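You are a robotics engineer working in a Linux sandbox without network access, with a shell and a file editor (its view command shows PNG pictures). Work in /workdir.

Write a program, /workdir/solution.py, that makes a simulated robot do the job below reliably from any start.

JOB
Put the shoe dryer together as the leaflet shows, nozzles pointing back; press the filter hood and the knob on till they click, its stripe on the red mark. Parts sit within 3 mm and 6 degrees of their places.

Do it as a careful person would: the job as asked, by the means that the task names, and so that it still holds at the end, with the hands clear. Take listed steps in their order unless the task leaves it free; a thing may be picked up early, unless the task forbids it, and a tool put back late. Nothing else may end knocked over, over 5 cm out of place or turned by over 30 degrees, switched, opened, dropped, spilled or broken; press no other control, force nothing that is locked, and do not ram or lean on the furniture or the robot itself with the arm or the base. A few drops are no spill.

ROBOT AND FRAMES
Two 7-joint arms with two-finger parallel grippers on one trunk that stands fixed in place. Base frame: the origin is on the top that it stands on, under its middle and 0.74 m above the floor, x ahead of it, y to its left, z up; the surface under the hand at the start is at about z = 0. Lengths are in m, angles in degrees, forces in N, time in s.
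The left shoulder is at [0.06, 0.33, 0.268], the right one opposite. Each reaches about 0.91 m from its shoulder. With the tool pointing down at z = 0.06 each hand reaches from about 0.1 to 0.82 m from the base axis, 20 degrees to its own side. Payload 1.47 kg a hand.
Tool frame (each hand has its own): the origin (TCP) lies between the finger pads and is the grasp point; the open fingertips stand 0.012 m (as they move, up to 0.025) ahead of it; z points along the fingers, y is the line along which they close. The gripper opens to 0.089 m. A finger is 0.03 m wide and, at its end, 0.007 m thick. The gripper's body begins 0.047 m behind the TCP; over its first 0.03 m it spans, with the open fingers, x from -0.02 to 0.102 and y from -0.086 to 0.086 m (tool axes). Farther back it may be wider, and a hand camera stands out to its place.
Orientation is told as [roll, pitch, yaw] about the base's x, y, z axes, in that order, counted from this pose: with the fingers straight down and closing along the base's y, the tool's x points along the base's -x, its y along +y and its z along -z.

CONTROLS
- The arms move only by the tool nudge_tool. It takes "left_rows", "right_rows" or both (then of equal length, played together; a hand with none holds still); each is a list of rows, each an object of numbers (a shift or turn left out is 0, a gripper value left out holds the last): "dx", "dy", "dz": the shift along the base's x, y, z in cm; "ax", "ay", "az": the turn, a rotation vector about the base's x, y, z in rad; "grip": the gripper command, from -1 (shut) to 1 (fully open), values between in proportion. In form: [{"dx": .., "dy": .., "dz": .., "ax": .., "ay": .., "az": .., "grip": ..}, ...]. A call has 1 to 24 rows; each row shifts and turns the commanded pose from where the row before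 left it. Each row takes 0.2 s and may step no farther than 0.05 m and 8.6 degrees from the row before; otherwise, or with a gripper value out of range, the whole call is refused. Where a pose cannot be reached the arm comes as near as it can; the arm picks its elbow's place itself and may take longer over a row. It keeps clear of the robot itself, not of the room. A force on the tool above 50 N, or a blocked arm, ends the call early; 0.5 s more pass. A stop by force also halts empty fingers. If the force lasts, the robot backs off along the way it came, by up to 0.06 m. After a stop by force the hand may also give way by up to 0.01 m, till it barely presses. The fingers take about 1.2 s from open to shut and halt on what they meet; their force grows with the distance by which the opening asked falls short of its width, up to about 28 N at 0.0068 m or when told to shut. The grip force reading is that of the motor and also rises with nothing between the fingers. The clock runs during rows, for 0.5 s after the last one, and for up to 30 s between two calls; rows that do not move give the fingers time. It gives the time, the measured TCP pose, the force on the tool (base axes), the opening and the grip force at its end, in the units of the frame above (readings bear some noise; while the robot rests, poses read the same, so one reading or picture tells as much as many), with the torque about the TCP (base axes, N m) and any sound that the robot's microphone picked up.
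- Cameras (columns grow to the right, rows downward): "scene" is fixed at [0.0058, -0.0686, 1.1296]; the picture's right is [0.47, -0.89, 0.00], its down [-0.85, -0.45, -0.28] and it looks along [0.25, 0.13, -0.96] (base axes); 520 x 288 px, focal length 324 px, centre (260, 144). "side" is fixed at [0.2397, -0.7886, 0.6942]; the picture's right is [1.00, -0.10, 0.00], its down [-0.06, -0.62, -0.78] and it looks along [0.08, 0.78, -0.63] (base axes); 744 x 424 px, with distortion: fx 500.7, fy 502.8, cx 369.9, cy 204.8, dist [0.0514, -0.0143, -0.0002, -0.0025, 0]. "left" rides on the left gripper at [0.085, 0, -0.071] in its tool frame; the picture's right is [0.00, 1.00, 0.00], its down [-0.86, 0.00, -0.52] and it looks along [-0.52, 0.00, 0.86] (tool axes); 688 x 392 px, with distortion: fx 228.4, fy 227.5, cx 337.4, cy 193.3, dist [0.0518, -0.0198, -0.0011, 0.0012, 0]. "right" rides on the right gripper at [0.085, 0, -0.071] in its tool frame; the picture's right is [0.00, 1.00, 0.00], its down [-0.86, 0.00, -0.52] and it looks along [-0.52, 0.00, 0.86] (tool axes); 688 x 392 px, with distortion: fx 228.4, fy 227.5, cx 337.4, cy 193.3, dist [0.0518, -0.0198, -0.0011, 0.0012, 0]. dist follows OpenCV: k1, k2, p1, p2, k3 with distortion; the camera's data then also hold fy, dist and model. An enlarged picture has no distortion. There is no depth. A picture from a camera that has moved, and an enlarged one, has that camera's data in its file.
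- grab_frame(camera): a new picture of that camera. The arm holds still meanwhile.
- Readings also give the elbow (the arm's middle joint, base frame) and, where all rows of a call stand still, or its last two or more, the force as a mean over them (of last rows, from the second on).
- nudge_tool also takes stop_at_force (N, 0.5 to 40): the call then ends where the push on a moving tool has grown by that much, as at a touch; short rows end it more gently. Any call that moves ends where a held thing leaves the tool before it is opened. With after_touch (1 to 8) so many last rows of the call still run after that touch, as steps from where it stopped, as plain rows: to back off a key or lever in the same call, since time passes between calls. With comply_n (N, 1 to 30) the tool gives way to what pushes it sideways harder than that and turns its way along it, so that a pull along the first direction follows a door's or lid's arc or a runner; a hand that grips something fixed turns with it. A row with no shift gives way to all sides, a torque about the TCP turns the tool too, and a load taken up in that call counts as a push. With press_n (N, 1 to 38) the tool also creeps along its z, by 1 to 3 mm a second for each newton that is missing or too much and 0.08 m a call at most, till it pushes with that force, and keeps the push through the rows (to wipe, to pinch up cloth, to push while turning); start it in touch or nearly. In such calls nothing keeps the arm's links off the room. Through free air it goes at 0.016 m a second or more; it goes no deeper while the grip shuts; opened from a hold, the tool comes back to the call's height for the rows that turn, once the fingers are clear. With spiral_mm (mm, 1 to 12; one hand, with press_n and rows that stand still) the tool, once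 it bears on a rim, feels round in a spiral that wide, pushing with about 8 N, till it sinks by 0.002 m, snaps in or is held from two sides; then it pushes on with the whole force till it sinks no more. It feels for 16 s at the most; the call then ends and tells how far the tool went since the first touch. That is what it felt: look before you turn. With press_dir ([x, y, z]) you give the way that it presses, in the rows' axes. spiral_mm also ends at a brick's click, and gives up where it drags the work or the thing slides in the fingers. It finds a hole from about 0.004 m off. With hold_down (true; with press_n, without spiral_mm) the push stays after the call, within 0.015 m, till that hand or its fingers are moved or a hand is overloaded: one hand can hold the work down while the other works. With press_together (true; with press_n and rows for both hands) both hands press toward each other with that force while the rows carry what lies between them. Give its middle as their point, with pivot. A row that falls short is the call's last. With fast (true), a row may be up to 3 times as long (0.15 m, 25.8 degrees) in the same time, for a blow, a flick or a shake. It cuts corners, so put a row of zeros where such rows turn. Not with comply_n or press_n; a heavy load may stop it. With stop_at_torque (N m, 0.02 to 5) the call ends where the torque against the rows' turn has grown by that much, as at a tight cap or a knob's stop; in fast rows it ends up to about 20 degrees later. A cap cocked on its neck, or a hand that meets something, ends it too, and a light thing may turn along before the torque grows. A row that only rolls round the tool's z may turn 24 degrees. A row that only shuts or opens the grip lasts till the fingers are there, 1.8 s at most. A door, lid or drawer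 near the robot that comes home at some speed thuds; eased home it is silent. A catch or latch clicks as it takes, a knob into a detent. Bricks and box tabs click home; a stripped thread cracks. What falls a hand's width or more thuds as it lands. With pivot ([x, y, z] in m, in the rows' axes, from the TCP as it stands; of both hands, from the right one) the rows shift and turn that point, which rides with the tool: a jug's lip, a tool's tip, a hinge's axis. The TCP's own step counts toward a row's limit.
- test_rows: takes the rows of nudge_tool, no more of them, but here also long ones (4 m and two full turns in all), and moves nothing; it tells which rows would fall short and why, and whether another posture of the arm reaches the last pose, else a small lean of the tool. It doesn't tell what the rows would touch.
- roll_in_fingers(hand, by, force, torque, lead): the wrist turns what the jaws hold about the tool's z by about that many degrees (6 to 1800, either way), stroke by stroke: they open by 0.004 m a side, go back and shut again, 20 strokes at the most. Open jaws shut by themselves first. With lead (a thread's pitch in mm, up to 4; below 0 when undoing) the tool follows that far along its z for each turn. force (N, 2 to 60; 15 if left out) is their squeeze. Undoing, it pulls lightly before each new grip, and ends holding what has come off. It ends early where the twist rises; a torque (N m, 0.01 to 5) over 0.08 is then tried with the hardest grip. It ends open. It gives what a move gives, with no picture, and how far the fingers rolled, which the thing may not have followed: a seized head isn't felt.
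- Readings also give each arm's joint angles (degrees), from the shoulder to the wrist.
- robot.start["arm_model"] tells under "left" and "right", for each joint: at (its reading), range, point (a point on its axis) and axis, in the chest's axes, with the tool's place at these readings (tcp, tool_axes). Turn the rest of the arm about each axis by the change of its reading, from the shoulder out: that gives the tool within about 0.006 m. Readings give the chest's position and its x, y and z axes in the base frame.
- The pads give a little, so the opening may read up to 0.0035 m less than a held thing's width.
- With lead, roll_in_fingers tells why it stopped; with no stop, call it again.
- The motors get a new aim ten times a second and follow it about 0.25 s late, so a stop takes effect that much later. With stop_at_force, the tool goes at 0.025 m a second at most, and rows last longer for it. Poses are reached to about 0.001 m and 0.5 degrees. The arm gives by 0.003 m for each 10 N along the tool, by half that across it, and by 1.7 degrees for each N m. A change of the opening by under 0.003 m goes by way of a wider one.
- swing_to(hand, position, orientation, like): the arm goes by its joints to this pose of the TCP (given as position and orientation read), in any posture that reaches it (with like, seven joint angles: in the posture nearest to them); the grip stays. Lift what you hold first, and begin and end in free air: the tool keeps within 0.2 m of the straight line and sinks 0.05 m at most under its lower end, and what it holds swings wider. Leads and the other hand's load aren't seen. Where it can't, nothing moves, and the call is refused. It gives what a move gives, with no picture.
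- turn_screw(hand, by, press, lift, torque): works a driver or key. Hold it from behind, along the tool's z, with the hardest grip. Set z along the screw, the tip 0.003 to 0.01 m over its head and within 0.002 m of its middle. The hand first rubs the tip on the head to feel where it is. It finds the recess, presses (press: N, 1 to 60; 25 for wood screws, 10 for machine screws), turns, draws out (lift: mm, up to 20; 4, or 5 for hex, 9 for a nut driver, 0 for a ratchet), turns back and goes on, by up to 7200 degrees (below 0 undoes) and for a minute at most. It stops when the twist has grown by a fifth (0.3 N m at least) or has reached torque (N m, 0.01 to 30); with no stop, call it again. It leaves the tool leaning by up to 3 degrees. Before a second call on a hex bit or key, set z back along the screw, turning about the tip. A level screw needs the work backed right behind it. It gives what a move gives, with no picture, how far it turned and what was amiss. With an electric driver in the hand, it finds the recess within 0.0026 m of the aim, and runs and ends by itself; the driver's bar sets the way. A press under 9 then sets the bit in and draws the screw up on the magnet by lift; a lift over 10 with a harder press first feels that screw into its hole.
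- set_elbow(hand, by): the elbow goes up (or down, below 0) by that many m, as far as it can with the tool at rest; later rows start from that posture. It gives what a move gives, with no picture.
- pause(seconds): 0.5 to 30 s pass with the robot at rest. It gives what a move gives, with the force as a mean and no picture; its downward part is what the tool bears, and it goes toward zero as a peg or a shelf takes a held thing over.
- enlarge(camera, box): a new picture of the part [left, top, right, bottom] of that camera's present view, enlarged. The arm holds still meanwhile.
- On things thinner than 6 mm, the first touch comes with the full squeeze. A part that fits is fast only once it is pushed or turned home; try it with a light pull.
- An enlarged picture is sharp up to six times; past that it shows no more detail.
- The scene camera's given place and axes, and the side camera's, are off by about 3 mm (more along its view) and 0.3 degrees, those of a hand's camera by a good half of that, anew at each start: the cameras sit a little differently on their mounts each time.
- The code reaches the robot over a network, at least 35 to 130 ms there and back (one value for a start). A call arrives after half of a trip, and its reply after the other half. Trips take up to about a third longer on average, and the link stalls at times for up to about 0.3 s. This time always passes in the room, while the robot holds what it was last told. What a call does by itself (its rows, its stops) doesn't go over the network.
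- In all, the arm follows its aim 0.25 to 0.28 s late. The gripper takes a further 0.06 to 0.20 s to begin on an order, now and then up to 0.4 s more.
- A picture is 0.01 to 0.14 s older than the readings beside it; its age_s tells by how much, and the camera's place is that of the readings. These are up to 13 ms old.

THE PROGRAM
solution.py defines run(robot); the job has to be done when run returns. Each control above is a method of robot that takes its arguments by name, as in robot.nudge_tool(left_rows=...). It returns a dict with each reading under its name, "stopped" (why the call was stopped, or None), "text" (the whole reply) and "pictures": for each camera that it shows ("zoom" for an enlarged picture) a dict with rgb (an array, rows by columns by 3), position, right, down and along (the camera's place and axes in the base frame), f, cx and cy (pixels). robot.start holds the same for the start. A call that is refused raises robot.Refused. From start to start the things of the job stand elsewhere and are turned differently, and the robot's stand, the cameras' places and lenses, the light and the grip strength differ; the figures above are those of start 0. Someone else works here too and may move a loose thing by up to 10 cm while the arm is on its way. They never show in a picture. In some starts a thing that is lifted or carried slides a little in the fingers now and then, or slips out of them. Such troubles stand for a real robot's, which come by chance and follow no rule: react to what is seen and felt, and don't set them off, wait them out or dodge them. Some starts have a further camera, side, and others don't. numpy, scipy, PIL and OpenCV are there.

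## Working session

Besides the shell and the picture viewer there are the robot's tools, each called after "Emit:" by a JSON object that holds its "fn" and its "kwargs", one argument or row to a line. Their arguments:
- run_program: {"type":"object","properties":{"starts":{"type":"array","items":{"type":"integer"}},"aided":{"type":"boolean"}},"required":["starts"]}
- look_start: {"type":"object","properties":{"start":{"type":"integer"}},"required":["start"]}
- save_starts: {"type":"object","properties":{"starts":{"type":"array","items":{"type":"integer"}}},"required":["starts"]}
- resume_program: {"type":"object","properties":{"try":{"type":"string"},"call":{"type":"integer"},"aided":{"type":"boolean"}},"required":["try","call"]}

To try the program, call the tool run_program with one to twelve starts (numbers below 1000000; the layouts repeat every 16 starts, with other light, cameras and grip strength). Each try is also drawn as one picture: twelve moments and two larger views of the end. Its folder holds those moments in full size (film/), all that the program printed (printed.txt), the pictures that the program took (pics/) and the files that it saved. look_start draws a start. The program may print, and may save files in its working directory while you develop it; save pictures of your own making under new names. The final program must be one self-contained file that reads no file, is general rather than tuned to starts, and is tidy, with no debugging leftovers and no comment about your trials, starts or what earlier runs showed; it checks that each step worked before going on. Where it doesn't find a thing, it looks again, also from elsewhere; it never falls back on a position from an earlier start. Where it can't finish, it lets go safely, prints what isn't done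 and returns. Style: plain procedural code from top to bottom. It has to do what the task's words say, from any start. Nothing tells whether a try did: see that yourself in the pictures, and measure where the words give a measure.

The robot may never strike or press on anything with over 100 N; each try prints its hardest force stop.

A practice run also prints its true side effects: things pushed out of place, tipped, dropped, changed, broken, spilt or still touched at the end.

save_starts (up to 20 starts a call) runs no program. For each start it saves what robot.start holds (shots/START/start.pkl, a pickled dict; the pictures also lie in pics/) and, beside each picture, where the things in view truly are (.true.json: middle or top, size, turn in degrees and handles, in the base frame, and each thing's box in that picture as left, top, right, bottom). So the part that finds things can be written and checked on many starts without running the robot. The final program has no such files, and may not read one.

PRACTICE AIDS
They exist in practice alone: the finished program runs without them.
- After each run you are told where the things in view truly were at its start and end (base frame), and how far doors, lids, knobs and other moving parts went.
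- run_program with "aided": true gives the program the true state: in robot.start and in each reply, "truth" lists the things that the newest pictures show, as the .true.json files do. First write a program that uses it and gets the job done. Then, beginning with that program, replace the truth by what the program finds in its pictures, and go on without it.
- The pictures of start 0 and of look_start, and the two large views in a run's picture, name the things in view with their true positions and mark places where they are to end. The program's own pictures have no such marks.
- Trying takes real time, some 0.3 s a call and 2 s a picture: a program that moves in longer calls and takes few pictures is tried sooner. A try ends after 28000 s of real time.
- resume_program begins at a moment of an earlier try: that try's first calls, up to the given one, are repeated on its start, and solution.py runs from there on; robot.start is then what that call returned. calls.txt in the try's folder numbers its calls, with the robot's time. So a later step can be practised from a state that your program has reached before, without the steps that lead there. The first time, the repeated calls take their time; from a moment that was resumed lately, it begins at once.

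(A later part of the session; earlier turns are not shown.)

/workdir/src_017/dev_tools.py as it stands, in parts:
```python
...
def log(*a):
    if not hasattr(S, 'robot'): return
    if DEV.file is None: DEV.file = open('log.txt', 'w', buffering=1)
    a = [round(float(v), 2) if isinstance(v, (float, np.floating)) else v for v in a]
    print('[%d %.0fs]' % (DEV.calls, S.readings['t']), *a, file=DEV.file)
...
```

Emit:
{"fn": "run_program", "kwargs": {
  "starts": [12,13,14],
  "aided": true
}}

```text
start 12: the program ran to its end; ended at 3089 s after 1759 calls; force stops 0; side effects: none; picture: runs/019_start12/film.png
truly, at the start (base frame, m): shoe dryer base middle [0.343, 0.108, 0.038], turned -15.0 degrees; short air tube middle [0.463, 0.503, 0.045], turned -28.0 degrees; shoe nozzle middle [0.349, 0.329, 0.043], turned -8.0 degrees; long air tube middle [0.261, 0.397, 0.07], turned 3.0 degrees; shoe nozzle middle [0.205, 0.309, 0.043], turned -91.0 degrees; long air tube middle [0.477, -0.202, 0.07], turned 18.0 degrees; shoe nozzle middle [0.367, -0.125, 0.043], turned -16.0 degrees; short air tube middle [0.174, -0.178, 0.045], turned -108.0 degrees; shoe nozzle middle [0.316, -0.283, 0.043], turned 168.0 degrees; air filter middle [0.455, 0.309, 0.01], turned -27.0 degrees; scent cartridge middle [0.109, 0.049, 0.02], turned 5.0 degrees; filter hood middle [0.092, 0.505, 0.013], turned 67.0 degrees; timer knob middle [0.576, -0.137, 0.009], turned 2.0 degrees; leaflet middle [0.637, 0.109, 0.133], turned -92.0 degrees; new brush middle [0.41, -0.415, 0.063], turned 0.0 degrees; wheel cradle middle [0.41, -0.415, 0.013], turned -90.0 degrees
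truly, at the end (base frame, m): shoe dryer base middle [0.343, 0.108, 0.038], turned -15.0 degrees; short air tube middle [0.241, 0.178, 0.101], turned -15.0 degrees; shoe nozzle middle [0.472, 0.135, 0.174], turned -15.0 degrees; long air tube middle [0.392, 0.136, 0.126], turned -14.0 degrees; shoe nozzle middle [0.198, 0.227, 0.043], turned 141.0 degrees; long air tube middle [0.316, 0.157, 0.126], turned -16.0 degrees; shoe nozzle middle [0.246, 0.197, 0.174], turned -16.0 degrees; short air tube middle [0.467, 0.115, 0.101], turned 165.0 degrees; shoe nozzle middle [0.397, 0.156, 0.224], turned -14.0 degrees; air filter middle [0.247, 0.091, 0.066], turned 165.0 degrees; scent cartridge middle [0.344, 0.065, 0.076], turned 71.0 degrees; filter hood middle [0.247, 0.091, 0.069], turned -16.0 degrees; timer knob middle [0.424, 0.042, 0.065], turned -15.0 degrees; end cap middle [0.285, -0.56, 0.095], turned 90.0 degrees; shaft spacer middle [0.285, -0.58, 0.095], turned 90.0 degrees; worn brush middle [0.285, -0.606, 0.095], turned -90.0 degrees
Trouble: the short tube slipped from the fingers
Trouble: the short tube slipped from the fingers
Trouble: the nozzle is not where it was seen
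solution.py:1470: UserWarning: Gimbal lock detected. Setting third angle to zero since it is not possible to uniquely determine all angles.
  carry_out(move)
Trouble: the short tube slipped from the fingers
Trouble: the short tube slipped from the fingers
Trouble: the short tube slipped from the fingers
Trouble: there is no way to take the nozzle
Trouble: there is no way to take the nozzle
Trouble: there is no way to take the nozzle
Trouble: there is no way to take the nozzle
Trouble: there is no way to take the nozzle
Trouble: there is no way to take the nozzle
Trouble: there is no way to take the nozzle
Not done: 1 x nozzle

start 13: the program ran to its end; ended at 2012 s after 1061 calls; force stops 0; side effects: none; picture: runs/019_start13/film.png
truly, at the start (base frame, m): shoe dryer base middle [0.279, -0.035, 0.038], turned -177.0 degrees; short air tube middle [0.534, 0.313, 0.045], turned -10.0 degrees; shoe nozzle middle [0.385, 0.259, 0.043], turned 179.0 degrees; long air tube middle [0.263, 0.417, 0.07], turned 58.0 degrees; shoe nozzle middle [0.136, 0.126, 0.043], turned 136.0 degrees; long air tube middle [0.176, -0.286, 0.07], turned -36.0 degrees; shoe nozzle middle [0.355, -0.224, 0.043], turned 94.0 degrees; short air tube middle [0.466, -0.279, 0.045], turned 127.0 degrees; shoe nozzle middle [0.283, -0.345, 0.043], turned 30.0 degrees; air filter middle [0.271, 0.203, 0.01], turned -102.0 degrees; scent cartridge middle [0.354, -0.387, 0.02], turned 88.0 degrees; filter hood middle [0.379, 0.417, 0.013], turned -5.0 degrees; timer knob middle [0.125, -0.205, 0.009], turned -100.0 degrees; leaflet middle [0.625, -0.115, 0.133], turned -86.0 degrees; new brush middle [0.41, -0.515, 0.063], turned 0.0 degrees
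truly, at the end (base frame, m): shoe dryer base middle [0.279, -0.035, 0.038], turned -177.0 degrees; short air tube middle [0.534, 0.313, 0.045], turned -10.0 degrees; shoe nozzle middle [0.385, 0.26, 0.043], turned 180.0 degrees; long air tube middle [0.263, 0.417, 0.07], turned 58.0 degrees; shoe nozzle middle [0.136, 0.126, 0.043], turned 136.0 degrees; long air tube middle [0.176, -0.286, 0.07], turned -36.0 degrees; shoe nozzle middle [0.355, -0.224, 0.043], turned 94.0 degrees; short air tube middle [0.466, -0.279, 0.045], turned 127.0 degrees; shoe nozzle middle [0.283, -0.345, 0.043], turned 30.0 degrees; air filter middle [0.365, 0.011, 0.066], turned 3.0 degrees; scent cartridge middle [0.354, -0.387, 0.02], turned 88.0 degrees; filter hood middle [0.198, -0.483, 0.042], turned -155.0 degrees; timer knob middle [0.125, -0.205, 0.009], turned -100.0 degrees; new brush middle [0.41, -0.515, 0.063], turned 0.0 degrees; end cap middle [0.285, -0.66, 0.095], turned 90.0 degrees; shaft spacer middle [0.285, -0.68, 0.095], turned 90.0 degrees
Trouble: the filter slipped from the fingers
Trouble: the filter hood slipped from the fingers
solution.py:1470: UserWarning: Gimbal lock detected. Setting third angle to zero since it is not possible to uniquely determine all angles.
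  carry_out(move)
Trouble: the filter hood slipped from the fingers
Trouble: the left hand didn't get to where it should
Trouble: the left hand didn't get to where it should
Trouble: the left hand didn't get to where it should
Trouble: the filter hood slipped from the fingers
Trouble: the right hand didn't get to where it should
Trouble: the filter hood slipped from the fingers
Not done: 1 x filter hood
Not done: 1 x cartridge
Not done: 1 x knob
Not done: 2 x long tube
Not done: 2 x short tube
Not done: 2 x nozzle
Not done: 2 x nozzle

start 14: the program ran to its end; ended at 2325 s after 1328 calls; force stops 0; side effects: none; picture: runs/019_start14/film.png
truly, at the start (base frame, m): shoe dryer base middle [0.35, -0.105, 0.038], turned -90.0 degrees; short air tube middle [0.491, 0.089, 0.045], turned 128.0 degrees; shoe nozzle middle [0.342, 0.33, 0.043], turned 3.0 degrees; long air tube middle [0.472, 0.268, 0.07], turned -158.0 degrees; shoe nozzle middle [0.4, 0.176, 0.043], turned 102.0 degrees; long air tube middle [0.218, -0.164, 0.07], turned 32.0 degrees; shoe nozzle middle [0.416, -0.351, 0.043], turned -48.0 degrees; short air tube middle [0.254, -0.436, 0.045], turned 158.0 degrees; shoe nozzle middle [0.577, -0.491, 0.043], turned -157.0 degrees; air filter middle [0.18, 0.023, 0.01], turned 166.0 degrees; scent cartridge middle [0.504, -0.436, 0.02], turned 49.0 degrees; filter hood middle [0.108, 0.185, 0.013], turned 153.0 degrees; timer knob middle [0.143, -0.241, 0.009], turned -14.0 degrees; leaflet middle [0.642, -0.078, 0.133], turned -91.0 degrees; new brush middle [0.41, -0.615, 0.063], turned 0.0 degrees
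truly, at the end (base frame, m): shoe dryer base middle [0.35, -0.105, 0.038], turned -90.0 degrees; short air tube middle [0.39, -0.222, 0.101], turned -89.0 degrees; shoe nozzle middle [0.411, -0.066, 0.224], turned -90.0 degrees; long air tube middle [0.39, -0.066, 0.126], turned -90.0 degrees; shoe nozzle middle [0.41, -0.222, 0.174], turned -89.0 degrees; long air tube middle [0.39, -0.144, 0.126], turned 90.0 degrees; shoe nozzle middle [0.411, 0.012, 0.174], turned -89.0 degrees; short air tube middle [0.39, 0.012, 0.101], turned -90.0 degrees; shoe nozzle middle [0.411, -0.144, 0.224], turned -89.0 degrees; air filter middle [0.308, -0.017, 0.066], turned -90.0 degrees; scent cartridge middle [0.308, -0.117, 0.076], turned 71.0 degrees; filter hood middle [0.308, -0.017, 0.069], turned 90.0 degrees; timer knob middle [0.308, -0.2, 0.065], turned -91.0 degrees; lint filter middle [0.266, 0.585, 0.096], turned -90.0 degrees; wall brush middle [0.336, 0.585, 0.096], turned -90.0 degrees; wall brush middle [0.186, 0.585, 0.096], turned -90.0 degrees
Trouble: the cartridge slipped from the fingers
Trouble: the long tube slipped from the fingers
Trouble: the long tube is not where it was seen
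Trouble: the short tube slipped from the fingers
Trouble: the short tube slipped from the fingers
```

```bash
cd /workdir; cat > dev/sm.sh <<'E'
#!/bin/bash
# short story of a run
grep -E "====|TROUBLE|INJECTED|found \[|inspect|NO WAY|drag|out of reach|refused|blocked|SLID|passed its limit|left the|thud" /workdir/runs/$1/log.txt | tr -s ' ' | sed 's/np.float64//g; s/ cost / c/; s/ width / w/; s/ lean / l/; s/ final True//; s/ final False/ VIA/' | awk -v a=${2:-0} -v b=${3:-99999} '{c=substr($1,2)+0; if (c>=a && c<=b) print}' | cut -c1-${4:-135}
E
chmod +x dev/sm.sh; dev/sm.sh 019_start12 0 1400
```

```text
[92 168s] ==== filter left c0.07 l0 w40 [457.9 306.2] 
[121 213s] ==== filter hood left c8.31 l20 w53 [ 88.7 503.6] 
[138 253s] held 0.25 0.86 0.8 SLID [-0.3 -0. 4.2 0. 1.6 -0. ] 53.0 E(0 0 0|1 tilt2)
[151 267s] ==== cartridge left c2.42 l-10 w25 [111.1 46.1] 
[184 318s] ==== knob right c1.29 l-10 w32 [ 572.8 -137.3] 
[218 371s] ==== long tube left c0.58 l0 w34 [262.3 393.8] 
[233 394s] held 0.33 0.64 0.64 SLID [-0.7 0.1 22. 0. 0.7 2. ] 33.8 E(1 2 -1|-1 tilt1)
[248 412s] ==== long tube right c1.08 l0 w34 [ 474.9 -202.1] 
[276 456s] ==== short tube right c2.37 l10 w48 [ 172.5 -177.7] 
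[291 486s] INJECTED SLIP short tube 48.81 1
[291 486s] TROUBLE the short tube slipped from the fingers
[360 606s] inspect short tube [ 136. -168.7 23.1] 3 0.61 [(0.61, 90), (0.39, 84), (0.25, 90), (0.25, 90), (0.23, 83)]
[360 606s] found [ 178.2 -154.6 25.1 91.1 22.1 -72.2] E(0 0 0|1 tilt90)
[362 606s] ==== short tube right c38.8 l(270, -120, 5) w34 VIA [ 178.2 -154.6] [ 526.4 -236. 24. 90. 0. -90. ]
[380 646s] held 0.61 0.59 0.64 SLID [-3.4 -0. 4.4 -0. 8.1 0.3] 33.9 E(-4 0 -5|0 tilt89)
[407 686s] inspect short tube [ 482. -236. 24.] 3 0.7 [(0.7, 89), (0.41, 87), (0.34, 90), (0.29, 90), (0.21, 84)]
[407 686s] found [ 530.2 -235. 23.8 89.9 -0.3 -89.5] E(0 1 0|0 tilt90)
[411 695s] ==== short tube left c11.73 l(270, -45, 0) w34 VIA [ 530.2 -235. ] [240. 460. 0. 0. 0. -90.]
[456 779s] inspect short tube [240. 460. 44.4] 3 0.76 [(0.76, 0), (0.76, 0), (0.53, 178), (0.53, 178), (0.17, 100)]
[456 779s] found [239.6 461. 0. 0. 0. 88.5] E(0 0 -1|-1)
[458 779s] ==== short tube left c1.43 l0 w48 [239.6 461. ] 
[473 807s] INJECTED SLIP short tube 49.92 1
[473 807s] TROUBLE the short tube slipped from the fingers
[541 921s] inspect short tube [129.9 432.6 24. ] 3 0.73 [(0.73, 89), (0.38, 84), (0.3, 90), (0.23, 89), (0.23, 85)]
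[541 921s] found [ 175.4 410.6 16.4 95. -89.7 -121.1] E(1 0 -1|-21 tilt90)
[542 921s] out of reach left 58.08 (180, -120, 21) [159.2 418.4 45.8]
[543 921s] out of reach left 58.14 (0, 120, 21) [159.2 418.4 45.8]
[545 921s] ==== nozzle left c60.46 l-20 w40 VIA [184.8 309.4] [458. 388. 0. 0. 0. -45.]
[550 943s] TROUBLE the nozzle is not where it was seen
[618 1059s] inspect nozzle [197.8 256.7 41.8] 3 0.88 [(0.88, 0), (0.22, 8), (0.18, 134), (0.15, 137), (0.14, 88)]
[618 1059s] found [176.9 260.2 0. 0. 0. -98.3] E(-1 0 -1|0)
[638 1099s] inspect short tube [135.6 430.1 16.4] 3 0.74 [(0.74, 89), (0.41, 89), (0.31, 93), (0.27, 85), (0.27, 84)]
[638 1099s] found [175.4 410.8 15.9 24.8 -89.5 -51. ] E(1 0 -1|49 tilt90)
[639 1099s] out of reach left 42.61 (0, 135, 5) [155.4 420.5 28.7]
[640 1099s] out of reach left 44.3 (0, 135, 10) [158.6 418.9 32.2]
[641 1099s] out of reach left 47.45 (0, 135, 15) [161.8 417.4 35.7]
[643 1099s] ==== short tube left c52.61 l(0, 135, 21) w48 VIA [175.4 410.8] [268.4 440. 17. -0. -90. 0. ]
[693 1197s] inspect short tube [224. 440. 17.] 3 0.78 [(0.78, 90), (0.48, 84), (0.48, 88), (0.32, 90), (0.21, 90)]
[693 1197s] found [ 268.3 439.9 17.7 -178.3 -89.6 178.6] E(0 0 0|-1 tilt90)
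[695 1197s] ==== short tube left c32.1 l(0, 105, 0) w48 VIA [268.3 439.9] [ 262.4 -100.2 17. -30. -90. 0. ]
[715 1246s] held 0.58 0.64 0.61 SLID [-0. -0. 2. -0. 1.1 -0. ] 48.1 E(1 0 -2|-30 tilt90)
[745 1294s] inspect short tube [224. -78. 17.] 3 0.73 [(0.73, 89), (0.43, 84), (0.37, 90), (0.32, 89), (0.22, 91)]
[745 1294s] found [ 260.9 -100.9 17.1 79.3 -89.7 -109.8] E(0 0 0|-80 tilt90)
[747 1294s] ==== short tube right c14.83 l(180, -60, 5) w48 VIA [ 260.9 -100.9] [224. -78. 0. 0. 0. 120.]
[760 1333s] nudge_tool stopped in row 4 (right hand): the held thing left the tool; the commanded pose is now the measured one
[760 1333s] TROUBLE the short tube slipped from the fingers
[832 1462s] inspect short tube [236.4 -85.4 14.4] 3 0.73 [(0.73, 89), (0.38, 86), (0.37, 94), (0.29, 85), (0.23, 92)]
[832 1462s] found [ 269.7 -115. 16.7 -3.2 -89.8 -38.9] E(0 0 0|3 tilt90)
[834 1462s] ==== short tube right c9.62 l(180, -60, 5) w48 VIA [ 269.7 -115. ] [224. -78. 0. 0. 0. 120.]
[848 1496s] swing refused it found no way there; nothing moved
[853 1517s] held 0.6 0.6 0.54 SLID [-0.5 0. -0.4 0. 0.3 -0. ] 47.8 E(1 0 1|0)
[862 1533s] nudge_tool right hand out of reach, approached as far as the arm can: row 1 (row 1: the arm would meet the other arm; short
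[877 1554s] inspect short tube [224. -78. 44.4] 3 0.76 [(0.76, 0), (0.76, 0), (0.45, 179), (0.45, 179), (0.13, 93)]
[877 1554s] found [223.3 -77.3 0. 0. 0. -60.1] E(0 0 -1|0)
[881 1562s] ==== short tube left c0.62 l0 w48 [223.3 -77.3] 
[894 1585s] nudge_tool heard: thud
[896 1589s] INJECTED SLIP short tube 76.4 1
[896 1589s] TROUBLE the short tube slipped from the fingers
[969 1718s] inspect short tube [157. -68.4 19.1] 3 0.71 [(0.71, 90), (0.46, 90), (0.43, 84), (0.28, 89), (0.12, 171)]
[969 1718s] found [199.4 -53.3 17. 100.2 -89.4 -81.4] E(0 0 0|29 tilt90)
[974 1730s] ==== short tube right c30.15 l(180, -90, 0) w48 VIA [199.4 -53.3] [ 532.4 -238. 17. -0. -90. 0. ]
[991 1763s] held 0.22 0.47 0.43 SLID [-0.4 0. 2.4 0. 0.4 -0. ] 48.1 E(-1 -1 -1|-69 tilt90)
[1019 1807s] inspect short tube [ 488. -238. 17.] 3 0.74 [(0.74, 89), (0.42, 90), (0.34, 94), (0.31, 89), (0.29, 84)]
[1019 1807s] found [ 533.9 -237.6 17. 73.5 -89.3 -73.5] E(1 0 0|-74 tilt90)
[1024 1817s] ==== short tube left c11.4 l(180, -45, 5) w48 VIA [ 533.9 -237.6] [224. 440. 0. 0. 0. 0.]
[1045 1862s] held 0.31 0.48 0.46 SLID [-0.6 0. 0.7 -0. 0.1 0. ] 47.9 E(-1 0 0|-1)
[1069 1900s] inspect short tube [224. 440. 44.4] 3 0.8 [(0.8, 0), (0.8, 0), (0.57, 179), (0.57, 179), (0.17, 93)]
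[1069 1900s] found [225.5 440.4 0. 0. 0. 0.6] E(0 0 -1|0)
[1071 1900s] ==== short tube left c1.95 l10 w48 [225.5 440.4] 
[1085 1929s] nudge_tool heard: thud
[1087 1933s] INJECTED SLIP short tube 94.65 3
[1087 1933s] TROUBLE the short tube slipped from the fingers
[1156 2062s] inspect nozzle [197.3 225.6 41.3] 3 0.87 [(0.87, 0), (0.23, 124), (0.17, 83), (0.15, 134), (0.14, 32)]
[1156 2062s] found [211.7 242.6 0. 0. 0. 141.2] E(1 -1 -1|0)
[1176 2108s] inspect short tube [244.8 292. 23.1] 3 0.71 [(0.71, 89), (0.44, 85), (0.3, 88), (0.17, 85), (0.12, 95)]
[1176 2108s] found [211.6 322.3 23.8 89.9 0.2 48.6] E(0 0 0|0 tilt90)
[1176 2108s] NO WAY to right short tube [211.6 322.3 23.8 89.9 0.2 48.6]
[1182 2133s] drag left [-15.5 58. 0. ] [252.1 288.8 70.8 180. 20. -30. ]
[1206 2172s] inspect short tube [229.4 350.9 23.9] 3 0.72 [(0.72, 89), (0.44, 88), (0.39, 89), (0.28, 86), (0.17, 91)]
[1206 2172s] found [193. 368. 23.7 89.9 22.6 47.3] E(0 0 0|0 tilt90)
[1208 2172s] ==== short tube left c34.82 l(90, 90, 0) w34 VIA [193. 368.] [ 185.6 -100.2 24. 90. 0. 120. ]
[1228 2219s] held 0.54 0.68 0.65 SLID [-0.7 0. 2.2 -0. 2.5 0. ] 34.0 E(0 -1 -1|0 tilt87)
[1257 2265s] inspect short tube [224. -78. 24.] 3 0.75 [(0.75, 89), (0.38, 91), (0.36, 87), (0.26, 83), (0.2, 91)]
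[1257 2265s] found [ 186.1 -100.5 23.6 89.8 -0.4 119.7] E(0 0 0|0 tilt90)
[1259 2265s] ==== short tube right c8.64 l(90, 60, 0) w34 VIA [ 186.1 -100.5] [ 488. -238. 0. 0. 0. 0.]
[1307 2350s] inspect short tube [ 488. -238. 44.4] 3 0.73 [(0.73, 0), (0.73, 0), (0.5, 179), (0.5, 179), (0.11, 81)]
[1307 2350s] found [ 489.4 -238. 0. 0. 0. -179.6] E(-1 0 -1|0)
[1311 2360s] ==== short tube left c0.5 l0 w48 [462.4 503.5] 
[1329 2397s] held 0.31 0.69 0.63 SLID [-0.2 -0. 4.8 0. -0.3 -0. ] 48.1 E(1 0 0|0)
[1345 2419s] ==== short tube right c1.78 l10 w48 [ 489.5 -238. ] 
[1380 2473s] ==== nozzle left c0.03 l0 w40 [346.2 308.2] 
```

```bash
cd /workdir; dev/sm.sh 019_start13
```

```text
[84 158s] ==== filter left c0.59 l0 w40 [270.7 203. ] 
[99 187s] INJECTED SLIP filter 50.48 1
[99 187s] TROUBLE the filter slipped from the fingers
[169 302s] inspect filter [237.5 165.8 19. ] 3 0.9 [(0.9, 0), (0.9, 0), (0.65, 179), (0.65, 179), (0.44, 0)]
[169 302s] found [238. 166.5 0. 0. 0. 63.6] E(0 -1 0|0)
[171 302s] ==== filter left c0.71 l0 w40 [238. 166.5] 
[201 353s] ==== filter hood left c5.25 l0 w53 [378.6 416.6] 
[217 385s] INJECTED SLIP filter hood 95.05 5
[217 385s] TROUBLE the filter hood slipped from the fingers
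[288 512s] inspect filter hood [252.2 245.9 7. ] 3 0.7 [(0.7, 178), (0.7, 178), (0.22, 0), (0.22, 0), (0.14, 92)]
[288 512s] found [ 254.2 247. 25.3 -179.4 -0.1 103.3] E(0 0 0|0 tilt180)
[290 512s] ==== filter hood left c40.99 l(0, -135, 10) w53 VIA [254.2 247. ] [ 246.2 257.2 41.5 -120. 90. 0. ]
[308 557s] swing_to stopped (left hand): the held thing left the tool; the commanded pose is now the measured one
[313 570s] TROUBLE the filter hood slipped from the fingers
[381 687s] inspect filter hood [194.9 309.9 8.4] 3 0.78 [(0.78, 179), (0.78, 179), (0.28, 179), (0.28, 179), (0.23, 1)]
[381 687s] found [ 195.5 312.1 25.4 -179.7 0.5 -8. ] E(0 0 0|0 tilt180)
[383 687s] ==== filter hood left c42.43 l(0, 150, 10) w53 VIA [195.5 312.1] [240. 255.6 41.5 -90. -90. 0. ]
[397 735s] swing refused it found no way there; nothing moved
[398 737s] swing refused it found no way there; nothing moved
[399 740s] swing refused it found no way there; nothing moved
[399 740s] TROUBLE the left hand didn't get to where it should
[402 744s] held 0.33 0.37 0.32 SLID [-0.1 0. 0.2 0. 0.1 0. ] 52.7 E(0 0 0|1 tilt179)
[430 787s] inspect filter hood [240. 268. 12.5] 3 0.75 [(0.74, 179), (0.74, 179), (0.26, 177), (0.26, 177), (0.19, 3)]
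[430 787s] found [240.4 266.7 25.1 179.5 0.4 -60.6] E(0 0 0|0 tilt180)
[500 916s] inspect filter hood [240.2 266.7 12.6] 3 0.69 [(0.69, 179), (0.69, 179), (0.24, 179), (0.24, 179), (0.17, 9)]
[500 916s] found [ 240.4 267.1 25.1 -178.9 -0.3 119.3] E(0 0 0|0 tilt180)
[502 916s] ==== filter hood left c42.09 l(0, -135, 10) w53 VIA [240.5 267. ] [ 246.2 257.2 41.5 -120. 90. 0. ]
[515 958s] swing refused it found no way there; nothing moved
[516 961s] swing refused it found no way there; nothing moved
[517 963s] swing refused it found no way there; nothing moved
[517 963s] TROUBLE the left hand didn't get to where it should
[517 963s] swing refused it found no way there; nothing moved
[517 963s] swing refused it found no way there; nothing moved
[517 963s] swing refused it found no way there; nothing moved
[517 963s] TROUBLE the left hand didn't get to where it should
[520 968s] held 0.13 0.65 0.6 SLID [-0.4 -0. 3.3 0. -0.3 0. ] 52.6 E(0 -1 0|0 tilt178)
[548 1015s] inspect filter hood [240. 268. 12.5] 3 0.72 [(0.72, 179), (0.72, 179), (0.28, 179), (0.28, 179), (0.23, 1)]
[548 1015s] found [ 239.4 267.8 25.1 -179. -0.1 89.9] E(0 0 0|0 tilt180)
[618 1144s] inspect filter hood [239.2 267.8 12.6] 3 0.76 [(0.76, 178), (0.76, 178), (0.3, 87), (0.3, 177), (0.3, 177)]
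[618 1144s] found [ 239.3 268. 24.9 -179. 0.3 90.1] E(0 0 -1|0 tilt180)
[620 1144s] ==== filter hood left c42.04 l(0, -135, 10) w53 VIA [239.3 268. ] [ 294.4 154. 41.5 -180. 90. 0. ]
[638 1198s] held 0.26 0.29 0.36 SLID [-5.9 0.1 -2.9 -0.1 9.2 -0.3] 52.9 E(-5 0 2|13 tilt90)
[661 1234s] inspect filter hood [282. 154. 41.5] 3 0.74 [(0.74, 179), (0.74, 179), (0.21, 177), (0.21, 177), (0.21, 4)]
[661 1234s] found [ 231.9 153.5 25.1 -179.8 -0.4 -178.9] E(0 0 0|0 tilt180)
[665 1248s] ==== filter hood right c41.94 l(0, -135, 10) w53 VIA [231.9 153.5] [ 200. -496.4 41.5 -90. 90. 0. ]
[684 1291s] held 0.36 0.33 0.44 SLID [-6.5 0.3 -3.3 0.2 8.3 -0.1] 52.7 E(0 5 2|-2 tilt90)
[709 1329s] inspect filter hood [ 200. -484. 41.5] 3 0.83 [(0.83, 179), (0.83, 179), (0.25, 179), (0.25, 179), (0.23, 3)]
[709 1329s] found [ 199.9 -432.5 24.8 -179.6 -0.5 90. ] E(0 0 -1|0 tilt180)
[711 1329s] ==== filter hood right c41.38 l(0, -135, 10) w53 VIA [ 199.9 -432.5] [ 200. -496.4 41.5 -90. 90. 0. ]
[730 1382s] held 0.37 0.39 0.42 SLID [-7.1 0.3 -3.6 0.1 8.7 -0.3] 53.1 E(0 7 3|-44 tilt90)
[754 1419s] inspect filter hood [ 200. -484. 41.5] 3 0.81 [(0.81, 179), (0.81, 179), (0.25, 179), (0.25, 179), (0.24, 4)]
[754 1419s] found [ 199.4 -432.3 24.9 179.6 0.4 -89.1] E(-1 0 0|0 tilt180)
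[756 1419s] ==== filter hood right c41.37 l(180, -135, 10) w53 VIA [ 199.4 -432.3] [ 200. -496.4 41.5 -90. -90. 0. ]
[775 1472s] held 0.37 0.3 0.43 SLID [-6.6 0.1 -2.4 0.1 4. -0.1] 52.6 E(0 6 2|-19 tilt90)
[801 1512s] inspect filter hood [ 200. -484. 41.5] 3 0.81 [(0.81, 179), (0.81, 179), (0.25, 175), (0.25, 175), (0.23, 2)]
[801 1512s] found [ 199.8 -438.1 25.2 -179.8 -0.3 91.1] E(0 0 0|0 tilt180)
[803 1512s] ==== filter hood right c41.64 l(180, 150, 10) w53 VIA [ 199.8 -438.1] [ 193.8 -494.8 41.5 -60. 90. 0. ]
[847 1608s] inspect filter hood [ 200. -484. 41.5] 3 0.59 [(0.59, 90), (0.37, 89), (0.13, 90), (0.13, 166), (0.13, 166)]
[847 1608s] found [ 193.8 -495. 42.3 4.8 -90. -124.7] E(0 0 0|53 tilt90)
[849 1608s] ==== filter hood right c33.4 l(180, -90, 5) w53 VIA [ 193.7 -495. ] [288.2 143.2 41.5 -60. -90. 0. ]
[866 1650s] held 0.31 0.47 0.47 SLID [-2.6 0.5 2.4 0. 3. 0.3] 53.0 E(-2 2 -1|3 tilt90)
[891 1690s] inspect filter hood [282. 154. 41.5] 3 0.71 [(0.71, 89), (0.27, 90), (0.06, 94), (0.05, 175), (0.05, 175)]
[891 1690s] found [ 290.2 142.5 42.1 62.2 -89.9 -121.6] E(0 0 0|1 tilt90)
[895 1700s] ==== filter hood right c27.87 l(0, 60, 15) w53 VIA [290.2 142.5] [ 200. -484. 0. 0. 0. -150.]
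[908 1723s] nudge_tool heard: thud | stopped in row 8 (right hand): the held thing left the tool; the commanded pose is now the measure
[912 1743s] TROUBLE the filter hood slipped from the fingers
[983 1872s] inspect filter hood [251.5 211. 6.7] 3 0.69 [(0.69, 178), (0.69, 178), (0.22, 1), (0.22, 1), (0.13, 73)]
[983 1872s] found [ 252.4 211.4 25.3 -179.2 -0.2 119.4] E(0 0 0|-1 tilt180)
[985 1872s] ==== filter hood left c42.46 l(0, -135, 10) w53 VIA [252.4 211.4] [ 294.4 152. 41.5 -180. 90. 0. ]
[1003 1918s] held 0.18 0.2 0.32 SLID [-6.1 0.1 -2.1 -0. 8.1 -0.2] 53.4 E(-4 1 2|29 tilt89)
[1026 1954s] inspect filter hood [282. 152. 41.5] 3 0.76 [(0.76, 179), (0.76, 179), (0.23, 177), (0.23, 177), (0.22, 5)]
[1026 1954s] found [ 232.1 151.6 25.3 -179.5 0.4 0.2] E(0 0 0|0 tilt180)
[1030 1971s] ==== filter hood right c41.91 l(180, -135, 10) w53 VIA [232.1 151.6] [ 198. -494.4 41.5 -90. -90. 0. ]
[1046 2004s] swing_to heard: thud
[1048 2006s] nudge_tool stopped in row 1 (right hand): the held thing left the tool; the commanded pose is now the measured one
[1048 2006s] TROUBLE the right hand didn't get to where it should
[1048 2006s] TROUBLE the filter hood slipped from the fingers
```

```bash
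cd /workdir; dev/sm.sh 019_start14 0 99999 125 | grep -v "inspect"; grep "check" runs/019_start14/log.txt | tail -11 | tr -s ' '; grep -n "swing_to" runs/019_start13/calls.txt | sed -n '60,62p' | cut -c1-400
```

```text
[92 173s] ==== filter left c0.19 l0 w40 [178.6 22.3] 
[121 218s] ==== filter hood left c9.79 l-30 w53 [107.6 185.1] 
[154 270s] ==== cartridge right c0.08 l0 w25 [ 502.7 -437.2] 
[169 299s] INJECTED SLIP cartridge 94.25 7
[169 299s] TROUBLE the cartridge slipped from the fingers
[239 413s] found [ 491.4 -479.4 12.8 87.8 5. -156.4] E(0 1 1|0 tilt90)
[241 413s] ==== cartridge right c33.03 l(270, -75, 5) w25 VIA [ 491.4 -479.4] [ 124. -498.2 12.5 90. 0. 0. ]
[289 509s] found [ 122.1 -496.9 13.3 89.6 15.8 -0.6] E(0 0 0|-1 tilt90)
[291 509s] ==== cartridge right c16.97 l(120, 60, 15) w25 VIA [ 122.1 -496.9] [ 124. -518. 0. 0. 0. 90.]
[341 596s] found [ 122.9 -518.1 0. 0. 0. -16.7] E(0 0 0|0)
[343 596s] ==== cartridge right c1.78 l-10 w25 [ 122.9 -518.1] 
[373 646s] ==== knob right c11.86 l45 w32 [ 142.7 -240.8] 
[403 708s] ==== long tube right c0.31 l0 w34 [ 219.2 -164.7] 
[417 734s] nudge_tool heard: thud
[419 738s] INJECTED SLIP long tube 105.4 1
[419 738s] TROUBLE the long tube slipped from the fingers
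[494 872s] found [ 200.1 -113.3 24.1 89.9 21.7 -149.7] E(0 0 0|0 tilt90)
[496 872s] ==== long tube left c40.3 l(270, -105, 5) w34 VIA [ 200.1 -113.3] [ 254.7 103.9 24. 90. 0. -150. ]
[542 955s] found [ 254.6 104.1 24. 90. 0.8 -150.1] E(0 0 0|0 tilt90)
[544 955s] ==== long tube left c31.98 l(270, -105, 0) w34 VIA [254.5 104.1] [ 280.1 129.3 24. 90. 0. -120. ]
[550 976s] TROUBLE the long tube is not where it was seen
[622 1104s] found [ 197.2 127.3 24.3 90. 0.3 -150.1] E(0 0 0|0 tilt90)
[624 1104s] ==== long tube left c34.6 l(270, -120, 0) w34 VIA [197.2 127.3] [ 260.7 147.9 24. 90. 0. -150. ]
[642 1142s] held 0.46 0.49 0.42 SLID [ 0.1 0. 0.3 0. -0.1 -0. ] 33.9 E(-1 1 0|0 tilt90)
[670 1186s] found [ 262.6 146.5 23.4 89.9 0.3 -149.9] E(0 0 0|0 tilt90)
[672 1186s] ==== long tube left c32.25 l(90, 105, 0) w34 VIA [262.6 146.5] [220. 94.6 24. 90. 0. 180. ]
[718 1264s] found [ 221.2 95.3 24. 90. 0.1 -180. ] E(0 0 0|0 tilt90)
[722 1275s] ==== long tube right c31.29 l(270, -60, 0) w34 VIA [221.2 95.3] [ 138. -146. 0. 0. 0. -30.]
[739 1312s] held 0.57 0.59 0.58 SLID [-0.5 -0. 0. 0. -0.5 -0. ] 33.7 E(-1 -1 2|0)
[763 1349s] found [ 139.3 -144.2 0. 0. 0. 149.7] E(0 0 -1|0)
[765 1349s] ==== long tube right c1.3 l-10 w34 [ 139.3 -144.2] 
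[796 1400s] ==== long tube left c0.17 l0 w34 [471.6 267.5] 
[826 1445s] ==== short tube right c1.32 l0 w48 [ 254.4 -434.4] 
[839 1466s] nudge_tool heard: thud
[841 1470s] INJECTED SLIP short tube 75.34 2
[841 1470s] TROUBLE the short tube slipped from the fingers
[913 1590s] found [ 268.8 -386.2 24.9 89.9 -0.7 -32.9] E(1 0 1|0 tilt90)
[915 1590s] ==== short tube right c8.39 l(270, -45, 0) w34 VIA [ 268.8 -386.2] [ 248. -384. 0. 0. 0. -60.]
[933 1629s] held 0.46 0.52 0.54 SLID [-2.9 -0.1 -0.3 -0. 0.9 0. ] 34.2 E(-1 -1 2|1)
[957 1662s] found [ 249.9 -382.6 0. 0. 0. 117.3] E(0 0 -1|-2)
[959 1662s] ==== short tube right c2.13 l10 w48 [ 249.9 -382.6] 
[975 1695s] INJECTED SLIP short tube 101.51 4
[975 1695s] TROUBLE the short tube slipped from the fingers
[1045 1815s] found [ 300.5 -305.8 17. -38.2 -89.4 -160.3] E(0 0 0|9 tilt90)
[1047 1815s] ==== nozzle right c23.32 l10 w40 VIA [ 404.8 -374.4] [ 130. -138. 0. 0. 0. 0.]
[1074 1873s] ==== short tube right c10.07 l(180, -30, 5) w48 VIA [ 300.5 -305.8] [ 338. -390. 0. 0. 0. 0.]
[1094 1916s] held 0.48 0.57 0.51 SLID [-0.9 0. -0. -0. -0.8 0. ] 48.0 E(-1 0 1|0)
[1122 1957s] found [ 338.9 -391.6 0. 0. 0. 0. ] E(0 0 -1|0)
[1124 1957s] ==== short tube right c0.36 l0 w48 [490.2 89.6] 
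[1154 2018s] ==== short tube right c0.98 l0 w48 [ 338.9 -391.6] 
[1185 2074s] ==== nozzle right c1.67 l10 w40 [ 130. -138.] 
[1215 2132s] ==== nozzle right c1.43 l0 w40 [419.4 179.7] 
[1244 2188s] ==== nozzle right c0.03 l0 w40 [ 571.2 -472.8] 
[1275 2242s] ==== nozzle left c3.43 l-10 w40 [343.2 309.4] 
[1271 2236s] check [-0. 3.1 -1.2 0.2 0.2 0.7] 0.89 nozzle 422 E(-1 0 -1|-1)
[1302 2287s] check [-0.3 1.6 -0.8 0.3 -0. -0.2] 0.93 nozzle 426 E(-1 0 -1|0)
[1324 2319s] check [ 0.6 -0.7 0.1 0.1 -0.8 0.2] 0.92 filter hood 1180 E(0 0 -1|0)
[1324 2319s] check [ 0.5 0.9 0.5 -0.1 0.3 -0.9] 0.82 knob 165 E(-1 0 0|1)
[1324 2319s] check [ 0.1 -0.8 1.6 0.3 0. -0.3] 0.69 cartridge 267 E(0 0 0|-11)
[1324 2319s] check [ 0.3 -0.3 0. -0.4 -0.1 0.7] 0.64 long tube 316 E(0 0 -1|0)
[1324 2319s] check [ 0.1 -0.3 0. -0.2 -0.2 -0.1] 0.66 long tube 313 E(0 0 -1|0)
[1324 2319s] check [-0.1 0.5 0.6 0.7 -0.2 -0.3] 0.8 nozzle 1102 E(-1 0 -1|0)
[1324 2319s] check [0.1 0.5 0.1 1.2 0. 1.6] 0.87 nozzle 934 E(0 0 -1|-1)
[1324 2319s] check [ 0.5 1.1 0.7 0.8 -0.2 0.5] 0.86 nozzle 977 E(0 0 -1|-1)
[1324 2319s] check [-0.2 1. 0.4 0.9 -0.1 0.7] 0.8 nozzle 1132 E(-1 0 -1|-1)
240:240 422.8 s swing_to
243:243 428.3 s swing_to
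246:246 432.6 s swing_to
```

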